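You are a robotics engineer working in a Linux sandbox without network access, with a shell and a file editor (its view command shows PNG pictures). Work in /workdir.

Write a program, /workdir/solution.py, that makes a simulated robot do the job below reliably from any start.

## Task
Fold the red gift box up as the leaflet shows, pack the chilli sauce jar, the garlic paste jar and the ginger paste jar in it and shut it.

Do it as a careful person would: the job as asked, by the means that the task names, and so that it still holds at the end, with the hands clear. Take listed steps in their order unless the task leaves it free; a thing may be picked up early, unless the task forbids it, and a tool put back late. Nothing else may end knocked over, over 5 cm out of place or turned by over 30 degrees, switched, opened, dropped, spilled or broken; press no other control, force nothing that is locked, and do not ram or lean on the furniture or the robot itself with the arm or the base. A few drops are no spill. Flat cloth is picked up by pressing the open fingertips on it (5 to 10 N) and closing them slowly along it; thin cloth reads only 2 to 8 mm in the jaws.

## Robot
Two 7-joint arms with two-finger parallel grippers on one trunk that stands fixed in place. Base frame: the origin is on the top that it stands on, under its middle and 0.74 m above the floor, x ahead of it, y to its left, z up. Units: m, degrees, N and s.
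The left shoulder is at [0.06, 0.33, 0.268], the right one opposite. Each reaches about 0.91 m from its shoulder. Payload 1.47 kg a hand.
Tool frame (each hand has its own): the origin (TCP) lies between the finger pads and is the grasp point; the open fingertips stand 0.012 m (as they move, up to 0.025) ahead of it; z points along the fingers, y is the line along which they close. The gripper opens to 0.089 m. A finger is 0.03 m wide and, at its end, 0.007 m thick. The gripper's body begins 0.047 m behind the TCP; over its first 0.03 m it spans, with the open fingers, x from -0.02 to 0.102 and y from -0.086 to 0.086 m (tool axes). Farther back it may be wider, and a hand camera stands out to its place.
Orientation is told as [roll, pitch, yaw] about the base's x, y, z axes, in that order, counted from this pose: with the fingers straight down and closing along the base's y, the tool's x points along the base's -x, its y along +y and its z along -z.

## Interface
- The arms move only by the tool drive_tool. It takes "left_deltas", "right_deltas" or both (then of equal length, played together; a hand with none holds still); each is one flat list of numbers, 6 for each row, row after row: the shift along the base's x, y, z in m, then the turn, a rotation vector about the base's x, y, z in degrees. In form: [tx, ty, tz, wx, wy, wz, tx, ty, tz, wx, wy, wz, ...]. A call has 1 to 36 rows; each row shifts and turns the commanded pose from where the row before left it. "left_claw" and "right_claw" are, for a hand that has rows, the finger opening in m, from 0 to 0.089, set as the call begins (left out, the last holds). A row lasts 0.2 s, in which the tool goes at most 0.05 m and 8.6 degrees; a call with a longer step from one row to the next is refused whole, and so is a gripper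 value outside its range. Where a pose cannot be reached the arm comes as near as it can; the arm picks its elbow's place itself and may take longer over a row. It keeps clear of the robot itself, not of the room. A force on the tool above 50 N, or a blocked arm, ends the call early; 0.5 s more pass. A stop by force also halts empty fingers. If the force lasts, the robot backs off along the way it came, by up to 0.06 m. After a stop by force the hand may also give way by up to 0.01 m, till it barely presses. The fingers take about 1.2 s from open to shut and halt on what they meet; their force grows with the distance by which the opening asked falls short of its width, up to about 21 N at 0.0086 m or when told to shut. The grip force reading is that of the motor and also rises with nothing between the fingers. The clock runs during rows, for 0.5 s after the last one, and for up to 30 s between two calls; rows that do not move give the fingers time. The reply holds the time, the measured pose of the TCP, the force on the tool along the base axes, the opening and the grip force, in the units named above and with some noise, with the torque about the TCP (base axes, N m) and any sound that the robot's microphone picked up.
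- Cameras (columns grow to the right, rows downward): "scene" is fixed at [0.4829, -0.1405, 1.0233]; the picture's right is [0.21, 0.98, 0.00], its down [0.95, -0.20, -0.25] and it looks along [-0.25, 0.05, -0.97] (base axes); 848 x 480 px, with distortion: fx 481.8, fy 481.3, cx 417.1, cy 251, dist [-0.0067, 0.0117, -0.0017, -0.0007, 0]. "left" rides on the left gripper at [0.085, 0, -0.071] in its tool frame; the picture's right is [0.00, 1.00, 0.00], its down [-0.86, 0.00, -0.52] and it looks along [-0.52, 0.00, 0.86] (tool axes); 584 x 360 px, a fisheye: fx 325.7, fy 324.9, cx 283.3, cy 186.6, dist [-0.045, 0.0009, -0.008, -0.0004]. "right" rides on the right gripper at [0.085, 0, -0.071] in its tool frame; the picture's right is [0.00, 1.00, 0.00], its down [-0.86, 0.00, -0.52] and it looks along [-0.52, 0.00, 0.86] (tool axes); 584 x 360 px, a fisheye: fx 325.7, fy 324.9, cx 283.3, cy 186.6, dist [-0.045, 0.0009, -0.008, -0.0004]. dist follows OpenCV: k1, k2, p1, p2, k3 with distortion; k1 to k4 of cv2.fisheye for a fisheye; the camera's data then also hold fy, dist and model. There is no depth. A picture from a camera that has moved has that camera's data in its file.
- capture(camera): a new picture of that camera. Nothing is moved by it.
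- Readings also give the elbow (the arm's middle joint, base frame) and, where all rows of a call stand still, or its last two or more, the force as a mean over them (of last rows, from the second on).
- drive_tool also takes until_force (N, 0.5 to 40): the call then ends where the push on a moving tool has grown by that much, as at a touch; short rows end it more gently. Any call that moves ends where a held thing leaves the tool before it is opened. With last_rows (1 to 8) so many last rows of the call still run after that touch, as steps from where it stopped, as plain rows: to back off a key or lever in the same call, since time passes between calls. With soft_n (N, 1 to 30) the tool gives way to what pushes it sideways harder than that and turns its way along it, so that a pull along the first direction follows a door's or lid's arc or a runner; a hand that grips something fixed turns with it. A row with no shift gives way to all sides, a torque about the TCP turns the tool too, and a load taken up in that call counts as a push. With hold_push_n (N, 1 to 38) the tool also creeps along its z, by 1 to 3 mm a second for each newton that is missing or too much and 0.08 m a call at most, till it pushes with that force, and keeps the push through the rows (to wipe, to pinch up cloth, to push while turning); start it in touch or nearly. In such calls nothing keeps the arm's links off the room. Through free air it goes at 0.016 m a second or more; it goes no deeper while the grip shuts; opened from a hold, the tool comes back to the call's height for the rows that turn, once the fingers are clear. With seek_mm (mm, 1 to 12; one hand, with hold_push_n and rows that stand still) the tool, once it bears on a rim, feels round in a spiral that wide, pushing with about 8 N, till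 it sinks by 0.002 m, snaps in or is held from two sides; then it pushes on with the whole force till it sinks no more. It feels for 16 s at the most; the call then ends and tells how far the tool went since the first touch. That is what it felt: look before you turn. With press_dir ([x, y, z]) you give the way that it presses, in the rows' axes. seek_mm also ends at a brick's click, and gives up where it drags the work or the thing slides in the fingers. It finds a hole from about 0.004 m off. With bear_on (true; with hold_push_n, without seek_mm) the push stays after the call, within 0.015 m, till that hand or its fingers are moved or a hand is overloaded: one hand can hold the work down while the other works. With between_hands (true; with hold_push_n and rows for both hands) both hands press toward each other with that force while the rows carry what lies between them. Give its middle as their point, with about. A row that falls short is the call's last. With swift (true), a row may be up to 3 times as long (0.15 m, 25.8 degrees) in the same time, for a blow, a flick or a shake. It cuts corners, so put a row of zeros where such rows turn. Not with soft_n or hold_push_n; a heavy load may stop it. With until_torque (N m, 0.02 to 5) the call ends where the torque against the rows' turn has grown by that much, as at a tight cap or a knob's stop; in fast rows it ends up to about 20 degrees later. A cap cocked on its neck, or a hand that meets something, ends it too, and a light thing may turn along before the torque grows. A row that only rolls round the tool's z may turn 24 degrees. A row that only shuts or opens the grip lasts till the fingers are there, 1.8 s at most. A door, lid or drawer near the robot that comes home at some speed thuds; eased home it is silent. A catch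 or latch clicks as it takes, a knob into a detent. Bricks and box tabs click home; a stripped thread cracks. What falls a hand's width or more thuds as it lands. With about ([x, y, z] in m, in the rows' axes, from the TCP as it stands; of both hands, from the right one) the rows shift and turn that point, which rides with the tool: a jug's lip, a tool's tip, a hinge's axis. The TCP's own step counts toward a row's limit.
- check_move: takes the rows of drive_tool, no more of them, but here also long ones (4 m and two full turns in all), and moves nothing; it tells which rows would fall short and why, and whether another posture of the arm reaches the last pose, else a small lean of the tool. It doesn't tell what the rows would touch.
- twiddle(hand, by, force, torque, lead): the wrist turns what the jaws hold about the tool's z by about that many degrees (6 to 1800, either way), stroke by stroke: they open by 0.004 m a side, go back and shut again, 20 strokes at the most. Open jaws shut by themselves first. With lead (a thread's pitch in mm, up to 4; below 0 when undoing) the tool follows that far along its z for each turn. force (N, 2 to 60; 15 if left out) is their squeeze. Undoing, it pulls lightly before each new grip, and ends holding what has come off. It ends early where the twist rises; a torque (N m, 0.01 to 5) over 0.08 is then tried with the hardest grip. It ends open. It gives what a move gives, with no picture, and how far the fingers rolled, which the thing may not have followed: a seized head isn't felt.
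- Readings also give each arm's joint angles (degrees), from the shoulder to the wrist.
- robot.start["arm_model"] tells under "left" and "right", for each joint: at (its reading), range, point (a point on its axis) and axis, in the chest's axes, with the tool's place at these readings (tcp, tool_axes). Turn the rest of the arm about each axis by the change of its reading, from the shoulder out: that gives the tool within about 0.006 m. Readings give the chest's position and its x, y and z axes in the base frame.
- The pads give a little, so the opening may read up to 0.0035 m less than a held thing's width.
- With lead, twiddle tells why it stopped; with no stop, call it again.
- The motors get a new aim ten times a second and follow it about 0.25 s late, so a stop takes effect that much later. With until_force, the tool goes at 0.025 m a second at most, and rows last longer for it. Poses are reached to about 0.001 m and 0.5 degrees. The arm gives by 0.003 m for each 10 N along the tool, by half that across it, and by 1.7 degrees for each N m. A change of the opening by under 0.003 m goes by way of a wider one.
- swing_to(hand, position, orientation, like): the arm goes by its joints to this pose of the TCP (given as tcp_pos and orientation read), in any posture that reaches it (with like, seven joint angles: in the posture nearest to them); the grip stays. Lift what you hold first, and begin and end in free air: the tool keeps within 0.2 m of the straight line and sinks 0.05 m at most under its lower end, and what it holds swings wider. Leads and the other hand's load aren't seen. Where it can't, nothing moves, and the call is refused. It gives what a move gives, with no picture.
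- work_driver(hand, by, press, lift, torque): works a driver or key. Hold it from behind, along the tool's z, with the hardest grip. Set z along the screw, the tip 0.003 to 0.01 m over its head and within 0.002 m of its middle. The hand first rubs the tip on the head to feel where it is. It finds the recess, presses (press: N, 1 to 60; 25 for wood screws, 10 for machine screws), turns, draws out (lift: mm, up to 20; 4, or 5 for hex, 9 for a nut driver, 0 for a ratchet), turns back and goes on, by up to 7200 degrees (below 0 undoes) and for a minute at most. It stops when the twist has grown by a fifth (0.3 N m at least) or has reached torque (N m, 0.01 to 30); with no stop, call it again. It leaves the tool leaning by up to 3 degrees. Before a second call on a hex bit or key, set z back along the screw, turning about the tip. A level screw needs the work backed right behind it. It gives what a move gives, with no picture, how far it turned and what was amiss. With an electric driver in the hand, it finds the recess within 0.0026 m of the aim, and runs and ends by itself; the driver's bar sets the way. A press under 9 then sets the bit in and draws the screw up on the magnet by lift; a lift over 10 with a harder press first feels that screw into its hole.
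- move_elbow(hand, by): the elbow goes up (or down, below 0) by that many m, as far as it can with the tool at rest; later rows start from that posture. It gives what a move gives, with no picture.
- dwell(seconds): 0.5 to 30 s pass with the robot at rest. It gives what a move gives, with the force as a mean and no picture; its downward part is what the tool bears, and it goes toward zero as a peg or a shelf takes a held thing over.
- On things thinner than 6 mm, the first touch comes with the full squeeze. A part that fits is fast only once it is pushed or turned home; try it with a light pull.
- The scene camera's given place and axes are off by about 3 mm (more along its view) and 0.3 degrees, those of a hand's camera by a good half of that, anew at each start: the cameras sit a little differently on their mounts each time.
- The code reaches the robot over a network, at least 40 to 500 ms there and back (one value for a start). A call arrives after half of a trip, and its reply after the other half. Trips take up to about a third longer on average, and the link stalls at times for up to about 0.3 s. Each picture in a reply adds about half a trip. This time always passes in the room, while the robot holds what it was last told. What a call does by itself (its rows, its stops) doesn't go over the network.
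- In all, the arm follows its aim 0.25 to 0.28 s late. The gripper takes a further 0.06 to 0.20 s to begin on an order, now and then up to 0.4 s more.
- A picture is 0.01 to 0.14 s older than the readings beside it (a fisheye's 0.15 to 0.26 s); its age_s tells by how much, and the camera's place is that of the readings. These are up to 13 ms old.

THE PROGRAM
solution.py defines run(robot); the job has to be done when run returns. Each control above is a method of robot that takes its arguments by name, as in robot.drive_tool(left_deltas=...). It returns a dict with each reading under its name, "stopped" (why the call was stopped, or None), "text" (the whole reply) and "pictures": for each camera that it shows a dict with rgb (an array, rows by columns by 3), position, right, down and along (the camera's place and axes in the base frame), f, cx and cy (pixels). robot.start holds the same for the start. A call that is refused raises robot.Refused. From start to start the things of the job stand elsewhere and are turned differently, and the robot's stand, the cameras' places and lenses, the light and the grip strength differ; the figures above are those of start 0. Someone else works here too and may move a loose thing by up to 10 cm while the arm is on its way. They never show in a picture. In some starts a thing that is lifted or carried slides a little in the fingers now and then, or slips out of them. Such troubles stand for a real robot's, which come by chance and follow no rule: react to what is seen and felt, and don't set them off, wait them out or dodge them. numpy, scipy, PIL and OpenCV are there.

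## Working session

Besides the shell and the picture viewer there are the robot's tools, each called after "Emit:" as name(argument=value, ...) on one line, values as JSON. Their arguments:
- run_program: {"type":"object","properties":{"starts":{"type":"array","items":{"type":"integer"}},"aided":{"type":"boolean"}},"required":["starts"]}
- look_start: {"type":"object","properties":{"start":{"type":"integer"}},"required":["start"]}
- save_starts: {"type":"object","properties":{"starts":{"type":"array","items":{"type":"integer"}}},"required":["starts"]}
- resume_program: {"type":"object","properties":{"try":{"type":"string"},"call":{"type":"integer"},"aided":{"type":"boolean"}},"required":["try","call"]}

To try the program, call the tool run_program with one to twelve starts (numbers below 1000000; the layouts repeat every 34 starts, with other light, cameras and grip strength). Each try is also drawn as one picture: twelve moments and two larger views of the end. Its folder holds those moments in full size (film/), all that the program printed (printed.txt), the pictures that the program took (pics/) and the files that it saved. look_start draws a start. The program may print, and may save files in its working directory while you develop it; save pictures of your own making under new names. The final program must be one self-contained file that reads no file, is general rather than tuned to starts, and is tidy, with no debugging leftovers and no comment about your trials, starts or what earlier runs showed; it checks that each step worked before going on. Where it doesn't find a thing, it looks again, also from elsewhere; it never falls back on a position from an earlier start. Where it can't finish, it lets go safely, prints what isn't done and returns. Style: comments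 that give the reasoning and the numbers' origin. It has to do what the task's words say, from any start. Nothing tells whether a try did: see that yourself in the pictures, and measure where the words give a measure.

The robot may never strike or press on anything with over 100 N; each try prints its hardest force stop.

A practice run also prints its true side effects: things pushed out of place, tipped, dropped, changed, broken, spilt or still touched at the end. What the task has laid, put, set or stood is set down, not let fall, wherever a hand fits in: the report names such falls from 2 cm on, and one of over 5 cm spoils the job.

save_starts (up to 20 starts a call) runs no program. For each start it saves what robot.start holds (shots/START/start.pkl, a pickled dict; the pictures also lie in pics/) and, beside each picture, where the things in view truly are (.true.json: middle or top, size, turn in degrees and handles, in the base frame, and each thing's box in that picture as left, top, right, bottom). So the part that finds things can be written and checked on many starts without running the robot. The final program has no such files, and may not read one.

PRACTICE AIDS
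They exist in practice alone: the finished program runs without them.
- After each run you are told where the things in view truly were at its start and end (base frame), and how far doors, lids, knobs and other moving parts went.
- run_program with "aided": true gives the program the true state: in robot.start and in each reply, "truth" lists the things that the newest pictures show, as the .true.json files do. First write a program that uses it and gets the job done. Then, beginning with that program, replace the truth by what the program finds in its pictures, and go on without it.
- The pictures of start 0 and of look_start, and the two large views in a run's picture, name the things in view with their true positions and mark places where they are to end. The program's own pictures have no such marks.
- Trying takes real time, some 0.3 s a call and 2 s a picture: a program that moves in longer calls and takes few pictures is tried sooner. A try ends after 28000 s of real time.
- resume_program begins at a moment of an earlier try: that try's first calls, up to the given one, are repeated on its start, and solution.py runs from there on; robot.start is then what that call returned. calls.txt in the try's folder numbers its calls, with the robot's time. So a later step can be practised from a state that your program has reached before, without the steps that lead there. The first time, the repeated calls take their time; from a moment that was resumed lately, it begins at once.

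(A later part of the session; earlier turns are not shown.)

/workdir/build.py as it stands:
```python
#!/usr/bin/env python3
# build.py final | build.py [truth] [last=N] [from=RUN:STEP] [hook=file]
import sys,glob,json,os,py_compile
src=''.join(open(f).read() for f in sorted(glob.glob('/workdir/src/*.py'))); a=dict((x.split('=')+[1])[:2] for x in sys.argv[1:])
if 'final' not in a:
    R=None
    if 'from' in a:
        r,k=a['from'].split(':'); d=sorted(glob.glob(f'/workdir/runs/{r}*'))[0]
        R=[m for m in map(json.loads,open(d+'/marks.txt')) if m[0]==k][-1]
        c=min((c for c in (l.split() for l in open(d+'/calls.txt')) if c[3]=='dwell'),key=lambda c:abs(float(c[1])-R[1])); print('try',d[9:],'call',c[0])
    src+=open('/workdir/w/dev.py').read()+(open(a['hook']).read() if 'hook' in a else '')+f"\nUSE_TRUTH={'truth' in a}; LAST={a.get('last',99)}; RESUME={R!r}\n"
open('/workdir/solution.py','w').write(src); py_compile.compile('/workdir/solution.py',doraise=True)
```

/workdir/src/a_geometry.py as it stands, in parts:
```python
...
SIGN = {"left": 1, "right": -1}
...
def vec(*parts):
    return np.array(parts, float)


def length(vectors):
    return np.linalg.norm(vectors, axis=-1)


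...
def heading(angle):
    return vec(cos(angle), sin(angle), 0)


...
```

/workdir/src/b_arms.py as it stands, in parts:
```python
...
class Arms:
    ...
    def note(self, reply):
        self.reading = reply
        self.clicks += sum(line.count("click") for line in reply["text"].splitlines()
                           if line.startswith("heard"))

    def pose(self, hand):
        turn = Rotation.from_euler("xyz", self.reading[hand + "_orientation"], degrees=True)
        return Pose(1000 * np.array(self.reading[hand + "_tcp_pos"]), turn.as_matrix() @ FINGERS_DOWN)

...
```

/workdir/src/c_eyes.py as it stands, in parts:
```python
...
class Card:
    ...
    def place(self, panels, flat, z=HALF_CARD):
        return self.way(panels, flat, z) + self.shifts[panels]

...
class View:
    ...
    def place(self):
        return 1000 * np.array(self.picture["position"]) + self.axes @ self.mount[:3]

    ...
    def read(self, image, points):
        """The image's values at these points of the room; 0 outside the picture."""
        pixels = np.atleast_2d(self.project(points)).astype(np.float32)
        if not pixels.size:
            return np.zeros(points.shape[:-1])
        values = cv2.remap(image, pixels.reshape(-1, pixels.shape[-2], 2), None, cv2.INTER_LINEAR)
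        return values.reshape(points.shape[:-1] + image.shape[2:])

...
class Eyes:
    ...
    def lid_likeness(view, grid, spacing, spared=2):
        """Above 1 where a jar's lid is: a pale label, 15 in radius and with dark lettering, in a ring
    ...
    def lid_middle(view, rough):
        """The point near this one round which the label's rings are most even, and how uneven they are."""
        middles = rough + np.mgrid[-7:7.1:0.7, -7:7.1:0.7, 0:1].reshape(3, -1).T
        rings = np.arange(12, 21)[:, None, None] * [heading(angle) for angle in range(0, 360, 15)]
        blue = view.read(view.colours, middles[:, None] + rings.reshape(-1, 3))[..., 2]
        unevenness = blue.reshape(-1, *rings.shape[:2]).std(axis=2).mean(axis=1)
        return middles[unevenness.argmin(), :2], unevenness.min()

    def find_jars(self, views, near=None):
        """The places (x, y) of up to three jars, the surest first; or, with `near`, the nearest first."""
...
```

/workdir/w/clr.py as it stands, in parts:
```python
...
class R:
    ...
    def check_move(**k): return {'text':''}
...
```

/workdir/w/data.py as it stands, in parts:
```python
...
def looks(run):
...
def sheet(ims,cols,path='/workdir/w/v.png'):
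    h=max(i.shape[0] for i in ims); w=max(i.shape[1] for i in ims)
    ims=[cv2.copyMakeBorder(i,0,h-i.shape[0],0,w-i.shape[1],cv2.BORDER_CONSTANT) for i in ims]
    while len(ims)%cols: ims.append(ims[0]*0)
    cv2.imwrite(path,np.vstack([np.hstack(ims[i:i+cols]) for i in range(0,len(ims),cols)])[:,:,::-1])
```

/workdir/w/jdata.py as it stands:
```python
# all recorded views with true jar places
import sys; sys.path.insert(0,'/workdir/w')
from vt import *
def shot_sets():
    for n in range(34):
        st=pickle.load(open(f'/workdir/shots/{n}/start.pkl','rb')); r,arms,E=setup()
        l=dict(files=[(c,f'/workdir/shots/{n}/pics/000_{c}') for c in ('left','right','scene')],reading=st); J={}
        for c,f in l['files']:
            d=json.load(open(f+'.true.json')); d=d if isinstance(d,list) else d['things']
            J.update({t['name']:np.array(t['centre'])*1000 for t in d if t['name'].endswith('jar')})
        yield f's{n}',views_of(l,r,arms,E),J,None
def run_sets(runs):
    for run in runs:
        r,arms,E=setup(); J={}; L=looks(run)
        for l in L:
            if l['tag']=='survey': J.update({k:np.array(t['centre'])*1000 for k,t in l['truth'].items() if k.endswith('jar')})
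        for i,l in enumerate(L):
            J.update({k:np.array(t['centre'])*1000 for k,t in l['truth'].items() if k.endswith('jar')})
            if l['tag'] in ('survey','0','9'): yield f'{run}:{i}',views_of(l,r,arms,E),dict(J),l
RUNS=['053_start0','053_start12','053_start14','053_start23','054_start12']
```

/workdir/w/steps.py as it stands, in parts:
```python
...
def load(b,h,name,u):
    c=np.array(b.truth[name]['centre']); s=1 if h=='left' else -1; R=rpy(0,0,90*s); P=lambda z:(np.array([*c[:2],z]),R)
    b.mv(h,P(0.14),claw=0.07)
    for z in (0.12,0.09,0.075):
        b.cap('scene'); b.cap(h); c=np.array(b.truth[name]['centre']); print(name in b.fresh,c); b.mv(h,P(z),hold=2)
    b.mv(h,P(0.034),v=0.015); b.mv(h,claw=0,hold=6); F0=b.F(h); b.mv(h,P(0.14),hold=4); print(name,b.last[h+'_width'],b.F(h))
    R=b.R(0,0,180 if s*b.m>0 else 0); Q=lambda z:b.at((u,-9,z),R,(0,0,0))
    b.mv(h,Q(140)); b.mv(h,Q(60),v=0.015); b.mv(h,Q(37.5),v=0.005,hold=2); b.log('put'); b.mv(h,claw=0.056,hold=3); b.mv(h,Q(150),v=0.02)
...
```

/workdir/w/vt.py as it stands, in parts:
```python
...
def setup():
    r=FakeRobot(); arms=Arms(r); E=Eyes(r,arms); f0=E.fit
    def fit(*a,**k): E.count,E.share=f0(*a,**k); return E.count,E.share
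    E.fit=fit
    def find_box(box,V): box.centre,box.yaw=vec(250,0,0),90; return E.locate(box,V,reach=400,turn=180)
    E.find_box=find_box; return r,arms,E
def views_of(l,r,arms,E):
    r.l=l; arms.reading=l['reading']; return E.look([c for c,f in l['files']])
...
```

```bash
cd /workdir && awk '$2>=1029 && $2<=1045' runs/063_start62/trace.txt | cut -c1-330; cat > w/pk.py <<'EOF'
import sys,glob,os; sys.path.insert(0,'/workdir/w')
from jdata import *
r,arms,E=setup(); ims=[]
for run in [os.path.basename(d) for p in sys.argv[1].split(',') for d in sorted(glob.glob(f'/workdir/runs/{p}*'))]:
    J={}
    for i,l in enumerate(looks(run)):
        J.update({k[:3]:np.array(t['centre'])[:2]*1000 for k,t in l['truth'].items() if k.endswith('jar')})
        if l['tag']=='9' and len(l['files'])==3 and abs(l['reading']['left_tcp_pos'][1]-.15)<.02:
            V=views_of(l,r,arms,E); P=E.find_jars(V)
            miss=[(k,q.round().tolist()) for k,q in J.items() if not any(length(p-q)<12 for p in P)]; false=[p.round().tolist() for p in P if not any(length(p-q)<12 for q in J.values())]
            if miss or false:
                print(run,i,round(l['t']),'miss',miss,'false',false)
                if len(ims)<6 and len(sys.argv)>2: ims+=[cv2.resize(v.picture['rgb'],(584,360)) for v in V]
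if ims: sheet(ims,3)
EOF
python3 w/pk.py 063_start62 show;
```

```text
558 1029 lead_flap_in<shut_lid L 244,59,157 F0,-1,-0 w0.0 R*277,-40,129 F0,2,2 w46.7 ey343,-299 stopped in row 3 (right hand): the held thing left the tool; |[14.4, -51.3, 44.6, 168.1, 66.0, 44.3, 9.2][19.4, -4.7, 27.4, 138.0, 15.7, 58.1, 127.5]
559 1030 lead_flap_in<shut_lid L 243,59,157 F-0,-0,-0 w0.0 R*278,-41,125 F1,-0,4 w45.5 ey343,-296 stopped in row 3 (right hand): the held thing left the tool; |[14.4, -51.3, 44.6, 168.1, 66.0, 44.3, 9.2][18.8, -2.2, 26.5, 136.3, 16.9, 60.2, 125.2]
560 1032 lead_flap_in<shut_lid L 243,59,157 F-0,0,-0 w0.0 R*278,-41,126 F2,-1,3 w45.5 ey343,-296  |[14.4, -51.3, 44.6, 168.1, 66.0, 44.3, 9.2][18.8, -2.3, 26.5, 136.3, 16.9, 60.1, 125.2]
561 1035 lead_flap_in<shut_lid L*270,59,142 F-2,3,14 w0.0 R*293,-41,115 F1,-7,26 w50.6 ey316,-283  |[7.5, -37.7, 41.8, 163.2, 64.9, 42.9, -0.8][16.1, 9.7, 24.0, 126.6, 17.7, 69.4, 121.6]
562 1038 lead_flap_in<shut_lid L 268,60,135 F-0,1,3 w0.0 R*294,-41,119 F-0,-0,1 w64.2 ey312,-281  |[7.4, -36.4, 42.5, 163.3, 65.3, 42.3, -1.3][16.1, 9.1, 23.9, 126.6, 17.8, 69.8, 121.9]
563 1040 get_clear<<module> L*268,60,136 F-0,-0,0 w0.0 R 294,-41,119 F0,-0,1 w64.2 ey312,-281  |[7.4, -36.6, 42.4, 163.3, 65.2, 42.5, -1.1][16.1, 9.1, 23.9, 126.6, 17.8, 69.8, 121.9]
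564 1042 get_clear<<module> L*263,98,216 F-0,-0,1 w0.0 R 294,-41,119 F-0,1,0 w64.2 ey328,-281  |[6.5, -54.0, 27.5, 161.3, 49.5, 63.4, 5.6][16.1, 9.1, 23.9, 126.6, 17.8, 69.8, 121.9]
565 1043 get_clear<<module> L*263,97,216 F0,-0,0 w0.0 R 294,-41,119 F0,-0,1 w64.2 ey328,-281  |[6.4, -53.8, 27.6, 161.2, 49.5, 63.3, 5.6][16.1, 9.1, 23.9, 126.6, 17.8, 69.8, 121.9]
566 1045 get_clear<<module> L 263,97,216 F0,-0,-0 w0.0 R*289,-41,106 F1,-1,1 w65.0 ey328,-278  |[6.4, -53.8, 27.6, 161.3, 49.5, 63.3, 5.6][16.6, 10.9, 24.1, 127.0, 17.1, 68.5, 121.5]
063_start62 30 665 miss [('chi', [263.0, 56.0])] false []
063_start62 36 771 miss [('chi', [263.0, 55.0])] false [[56.0, -465.0]]
063_start62 38 836 miss [('chi', [263.0, 55.0])] false []
063_start62 42 908 miss [('chi', [264.0, 55.0])] false []
```

View /workdir/w/v.png

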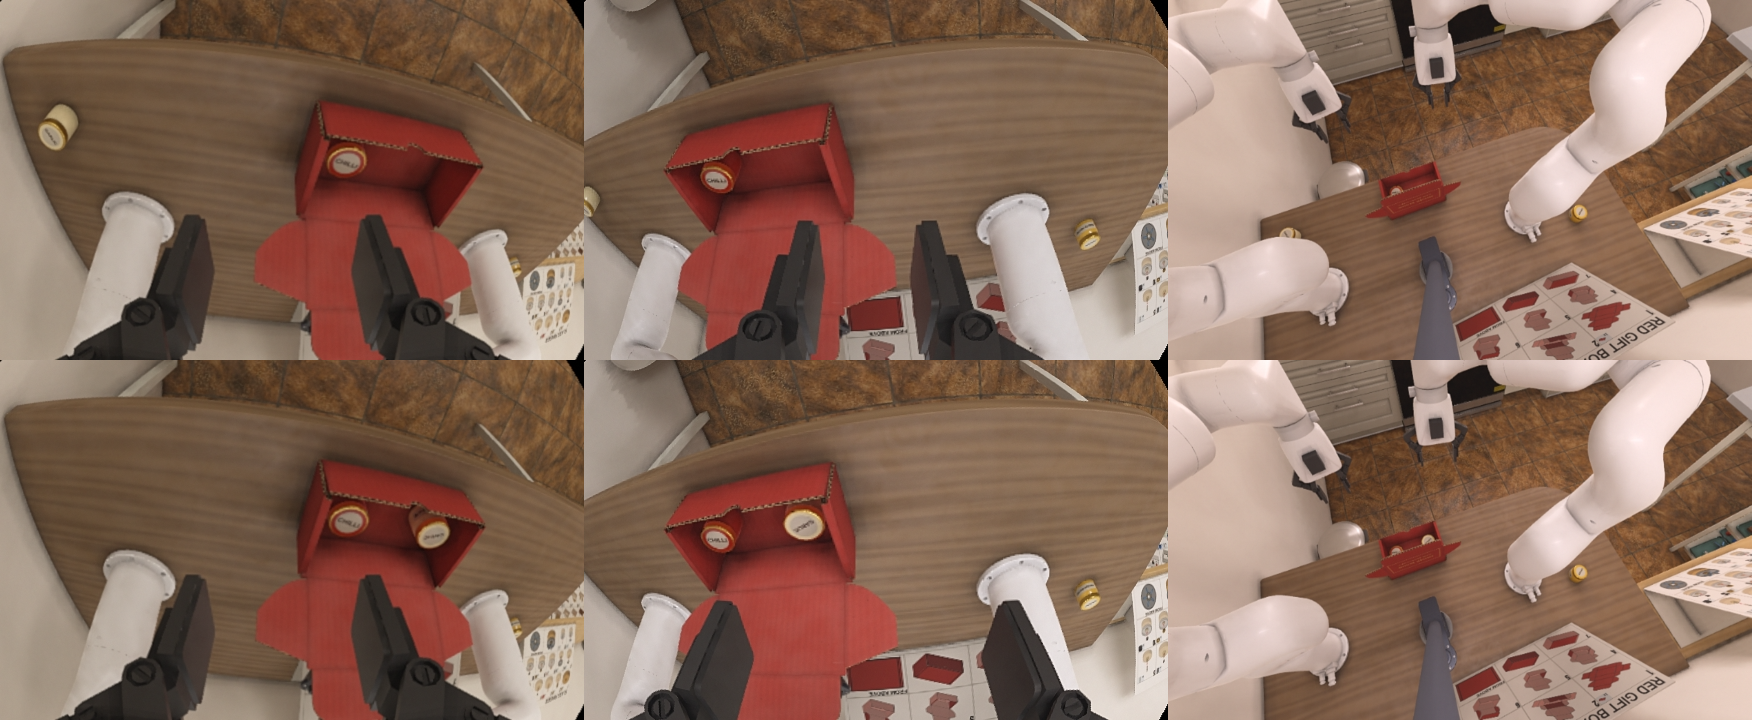

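```bash
cd /workdir && cat > w/pk2.py <<'EOF'
import sys,glob,os; sys.path.insert(0,'/workdir/w')
from jdata import *
r,arms,E=setup(); out=[]
for run in [os.path.basename(d) for p in sys.argv[1].split(',') for d in sorted(glob.glob(f'/workdir/runs/{p}*'))]:
    J={}; L=looks(run)
    for l in L:
        if l['tag']=='survey': J.update({k[:3]:np.array(t['centre'])[:2]*1000 for k,t in l['truth'].items() if k.endswith('jar')})
    for i,l in enumerate(L):
        J.update({k[:3]:np.array(t['centre'])[:2]*1000 for k,t in l['truth'].items() if k.endswith('jar')})
        if l['tag'] in('9','survey') and min(l['reading'][h+'_tcp_pos'][2] for h in SIGN)>.24:
            x,y=np.mgrid[-150:480:2.,-760:760:2.]; grid=np.stack([x,y,0*x+40],-1)
            for v in views_of(l,r,arms,E):
                Lk=E.lid_likeness(v,grid,2.); pk=(Lk>0.6)&(Lk==cv2.dilate(Lk,np.ones((21,21))))
                for rough,s in zip(grid[pk],Lk[pk]):
                    p,un=E.lid_middle(v,rough); ray=v.place-rough
                    rings=np.arange(12,21)[:,None,None]*[heading(a) for a in range(0,360,15)]
                    b=v.read(v.colours,vec(*p,40)+rings)[...,2]
                    k=min(J,key=lambda k:length(J[k]-p))
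                    out.append((run,i,v.camera,k,length(J[k]-p),s,un,b.mean(1).std(),ray[2]/length(ray),*p))
pickle.dump(out,open('/workdir/w/pk2.pkl','wb'))
EOF
time python3 w/pk2.py 063; python3 - <<'EOF'
import pickle,numpy as np
O=pickle.load(open('/workdir/w/pk2.pkl','rb'))
print([ (o[2],np.round(o[5:9],2).tolist()) for o in O if o[0]=='063_start62' and o[3]=='chi' and o[4]<10 and o[1]>29][:6])
A=np.array([o[4:] for o in O]); K=np.array([o[3] for o in O]); ok=(A[:,4]>0.42)
T=A[:,0]<12; F=A[:,0]>=16
for name,c in (('old',(A[:,1]>1)&(A[:,2]<0.15)),*[(f'{a},{b},{l}',(A[:,1]>l)&(A[:,2]<a+b*A[:,3])) for l in (0.8,1) for a,b in ((0.1,0.3),(0.12,0.3),(0.1,0.5),(0.08,0.5),(.2,0))]):
    print(name,[f"{k} {(c&ok&T&(K==k)).sum()}/{(ok&T&(K==k)).sum()}" for k in('chi','gar','gin')],'false',(c&ok&F).sum(),'/',(ok&F).sum())
for o in O:
    if o[4]>=16 and o[8]>.42 and o[5]>1 and o[6]<0.1+0.5*o[7]: print(o[:4],np.round(o[4:],2).tolist())
EOF
cat > w/h_short.py <<'EOF'
def HOOK(job,spy):
    a=job.arms
    def d(tag,**k):
        a.note(spy.drive_tool(**k)); print(tag,a.pose('right').place.round(),a.pose('left').place.round(),a.reading['stopped'],[l for l in a.reading['text'].split('\n') if not l.startswith(('left_','right_','chest','time'))])
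    d('in',right_deltas=[0,0.04,0,0,0,0]*7)
    d('still',right_deltas=[0]*12)
    d('back',right_deltas=[0,-0.04,0,0,0,0]*7)
    d('still',right_deltas=[0]*12)
    d('far',right_deltas=[0.045,0,0.01,0,0,0]*14)
    d('still',right_deltas=[0]*12)
    d('back',right_deltas=[-0.045,0,-0.01,0,0,0]*7)
    print(spy.check_move(right_deltas=[-.2,0.3,0,0,0,0],left_deltas=[0,-0.1,0,0,0,0])['text'])
    raise SystemExit
EOF
./build.py from=063_start59:0 hook=w/h_short.py
```

```text
[('left', [3.64, 0.2, 0.36, 0.73]), ('right', [4.36, 0.16, 0.47, 0.63]), ('scene', [1.93, 0.23, 0.23, 0.89]), ('left', [3.71, 0.2, 0.35, 0.73]), ('right', [4.23, 0.15, 0.48, 0.64]), ('scene', [1.83, 0.23, 0.22, 0.89])]
old ['chi 121/151', 'gar 134/146', 'gin 125/133'] false 5 / 50
0.1,0.3,0.8 ['chi 139/151', 'gar 134/146', 'gin 125/133'] false 8 / 50
0.12,0.3,0.8 ['chi 142/151', 'gar 135/146', 'gin 125/133'] false 10 / 50
0.1,0.5,0.8 ['chi 142/151', 'gar 136/146', 'gin 126/133'] false 12 / 50
0.08,0.5,0.8 ['chi 142/151', 'gar 134/146', 'gin 125/133'] false 8 / 50
0.2,0,0.8 ['chi 136/151', 'gar 136/146', 'gin 125/133'] false 13 / 50
0.1,0.3,1 ['chi 138/151', 'gar 133/146', 'gin 125/133'] false 4 / 50
0.12,0.3,1 ['chi 141/151', 'gar 134/146', 'gin 125/133'] false 6 / 50
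0.1,0.5,1 ['chi 141/151', 'gar 135/146', 'gin 126/133'] false 8 / 50
0.08,0.5,1 ['chi 141/151', 'gar 133/146', 'gin 125/133'] false 4 / 50
0.2,0,1 ['chi 135/151', 'gar 135/146', 'gin 125/133'] false 8 / 50
('063_start51', 0, 'right', 'gar') [55.38, 1.03, 0.16, 0.14, 0.56, 381.1, 197.8]
('063_start54', 0, 'left', 'gar') [55.73, 1.08, 0.14, 0.1, 0.55, 91.2, 215.3]
('063_start57', 0, 'right', 'gar') [52.19, 1.9, 0.2, 0.22, 0.64, 293.3, 84.0]
('063_start62', 0, 'right', 'gin') [69.47, 1.22, 0.13, 0.13, 0.45, 56.8, -465.4]
('063_start62', 28, 'right', 'gin') [70.33, 1.12, 0.12, 0.13, 0.45, 57.4, -464.7]
('063_start62', 32, 'right', 'gin') [68.65, 1.0, 0.12, 0.12, 0.45, 56.2, -466.0]
('063_start62', 36, 'right', 'gin') [68.82, 1.02, 0.14, 0.12, 0.45, 56.0, -465.3]
('063_start63', 1, 'right', 'chi') [69.78, 1.54, 0.22, 0.26, 0.46, 268.6, 125.4]
try runs/063_start59 call 18
real	0m47.594s
user	0m56.062s
sys	0m6.116s
```

Emit:
resume_program(try="runs/063_start59", call=18, aided=true)

```text
start 59: the program ran to its end; ended at 52 s after 8 calls; force stops 1, the hardest at 75 N; side effects: none; picture: runs/064_start59/film.png
truly, at the start (base frame, m): red gift box middle [0.26, -0.034, 0.002], turned 93.0 degrees; chilli sauce jar middle [0.269, 0.34, 0.02], turned -161.0 degrees; red gift box inside top [0.256, -0.034, 0.003], turned 93.0 degrees; garlic paste jar middle [0.019, 0.179, 0.02], turned -5.0 degrees; ginger paste jar middle [0.051, -0.228, 0.02], turned -70.0 degrees; red gift box left front ear middle [0.354, -0.148, 0.002], turned to -0.0 degrees (shut 90.0, open 0.0); red gift box front wall middle [0.349, -0.028, 0.002], turned to 0.0 degrees (shut 90.0, open 0.0); red gift box left outer wall middle [0.268, -0.164, 0.002], turned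 to -0.0 degrees (shut 90.0, open 0.0); red gift box left wall top middle [0.27, -0.2, 0.002], turned to 0.0 degrees (shut 90.0, open 0.0); red gift box left inner wall middle [0.272, -0.235, 0.002], turned to 0.0 degrees (shut 90.0, open 0.0); red gift box right front ear middle [0.34, 0.091, 0.002], turned to -0.0 degrees (shut 90.0, open 0.0); red gift box right inner wall middle [0.248, 0.168, 0.002], turned to 0.0 degrees (shut 90.0, open 0.0); red gift box left back ear middle [0.18, -0.159, 0.002], turned to 0.0 degrees (shut 90.0, open 0.0); red gift box right wall top middle [0.25, 0.133, 0.002], turned to 0.0 degrees (shut 90.0, open 0.0); red gift box back wall middle [0.171, -0.039, 0.002], turned to -0.0 degrees (shut 90.0, open 0.0); red gift box right outer wall middle [0.252, 0.097, 0.002], turned to -0.0 degrees (shut 90.0, open 0.0)
truly, at the end (base frame, m): red gift box middle [0.26, -0.034, 0.002], turned 93.0 degrees; chilli sauce jar middle [0.269, 0.34, 0.02], turned -161.0 degrees; red gift box inside top [0.256, -0.034, 0.003], turned 93.0 degrees; garlic paste jar middle [0.019, 0.179, 0.02], turned -5.0 degrees; ginger paste jar middle [0.051, -0.228, 0.02], turned -70.0 degrees; red gift box left inner wall middle [0.272, -0.235, 0.002], turned to 0.0 degrees (shut 90.0, open 0.0); red gift box left wall top middle [0.27, -0.2, 0.002], turned to 0.0 degrees (shut 90.0, open 0.0); red gift box left front ear middle [0.354, -0.148, 0.002], turned to -0.0 degrees (shut 90.0, open 0.0); red gift box left outer wall middle [0.268, -0.164, 0.002], turned to -0.0 degrees (shut 90.0, open 0.0); red gift box right front ear middle [0.34, 0.091, 0.002], turned to -0.0 degrees (shut 90.0, open 0.0); red gift box right inner wall middle [0.248, 0.168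, 0.002], turned to 0.0 degrees (shut 90.0, open 0.0); red gift box right wall top middle [0.25, 0.133, 0.002], turned to 0.0 degrees (shut 90.0, open 0.0); red gift box right outer wall middle [0.252, 0.097, 0.002], turned to -0.0 degrees (shut 90.0, open 0.0); red gift box left back ear middle [0.18, -0.159, 0.002], turned to 0.0 degrees (shut 90.0, open 0.0); red gift box front wall middle [0.349, -0.028, 0.002], turned to 0.0 degrees (shut 90.0, open 0.0); red gift box right back ear middle [0.165, 0.081, 0.002], turned to 0.0 degrees (shut 90.0, open 0.0)
truly, parts that move: red gift box left front ear turns from 90 (shut) to 0 (open) degrees: -0 at the start, -0 to -0 on the way, -0 at the end; red gift box front wall turns from 90 (shut) to 0 (open) degrees: 0 at the start, 0 to 0 on the way, 0 at the end; red gift box left outer wall turns from 90 (shut) to 0 (open) degrees: -0 at the start, -0 to -0 on the way, -0 at the end; red gift box left wall top turns from 90 (shut) to 0 (open) degrees: 0 at the start, 0 to 0 on the way, 0 at the end; red gift box left inner wall turns from 90 (shut) to 0 (open) degrees: 0 at the start, 0 to 0 on the way, 0 at the end; red gift box right front ear turns from 90 (shut) to 0 (open) degrees: -0 at the start, -0 to -0 on the way, -0 at the end; red gift box right inner wall turns from 90 (shut) to 0 (open) degrees: 0 at the start, 0 to 0 on the way, 0 at the end; red gift box left back ear turns from 90 (shut) to 0 (open) degrees: 0 at the start, 0 to 0 on the way, 0 at the end
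  STOP 42.3 stopped in row 7 (left hand): the force on the tool passed its limit at 75 N (the readings
in [394.  31. 250.] [396. 180. 251.] stopped in row 7 (left hand): the force on the tool passed its limit at 75 N (the readings are from after the stop) (hand on the other arm); the commanded pose is now the measured one ['right hand out of reach, approached as far as the arm can: row 6 (row 6: the arm would meet the other arm; short by 0.006 m and 0.0 degrees)', "right joints allow a turn about the tool's z of: [120.0, -230.0]", 'stops so far: 1, the hardest at 75 N', 'stopped in row 7 (left hand): the force on the tool passed its limit at 75 N (the readings are from after the stop) (hand on the other arm); the commanded pose is now the measured one']
still [397.  27. 253.] [395. 179. 251.] None ["right joints allow a turn about the tool's z of: [120.0, -230.0]", 'stops so far: 1, the hardest at 75 N']
back [ 397. -251.  250.] [395. 179. 252.] None ["right joints allow a turn about the tool's z of: [160.0, -200.0]", 'stops so far: 1, the hardest at 75 N']
still [ 397. -251.  250.] [395. 179. 252.] None ["right joints allow a turn about the tool's z of: [160.0, -200.0]", 'stops so far: 1, the hardest at 75 N']
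far [ 649. -253.  307.] [395. 179. 252.] None ['right hand out of reach, approached as far as the arm can: row 6 (row 6: the arm is stretched; short by 0.018 m and 0.0 degrees)', "right joints allow a turn about the tool's z of: [160.0, -200.0]", 'stops so far: 1, the hardest at 75 N']
still [ 649. -254.  307.] [395. 179. 252.] None ["right joints allow a turn about the tool's z of: [160.0, -200.0]", 'stops so far: 1, the hardest at 75 N']
back [ 336. -253.  240.] [396. 179. 252.] None ["right joints allow a turn about the tool's z of: [230.0, -280.0]", 'stops so far: 1, the hardest at 75 N']
every row is in reach
```

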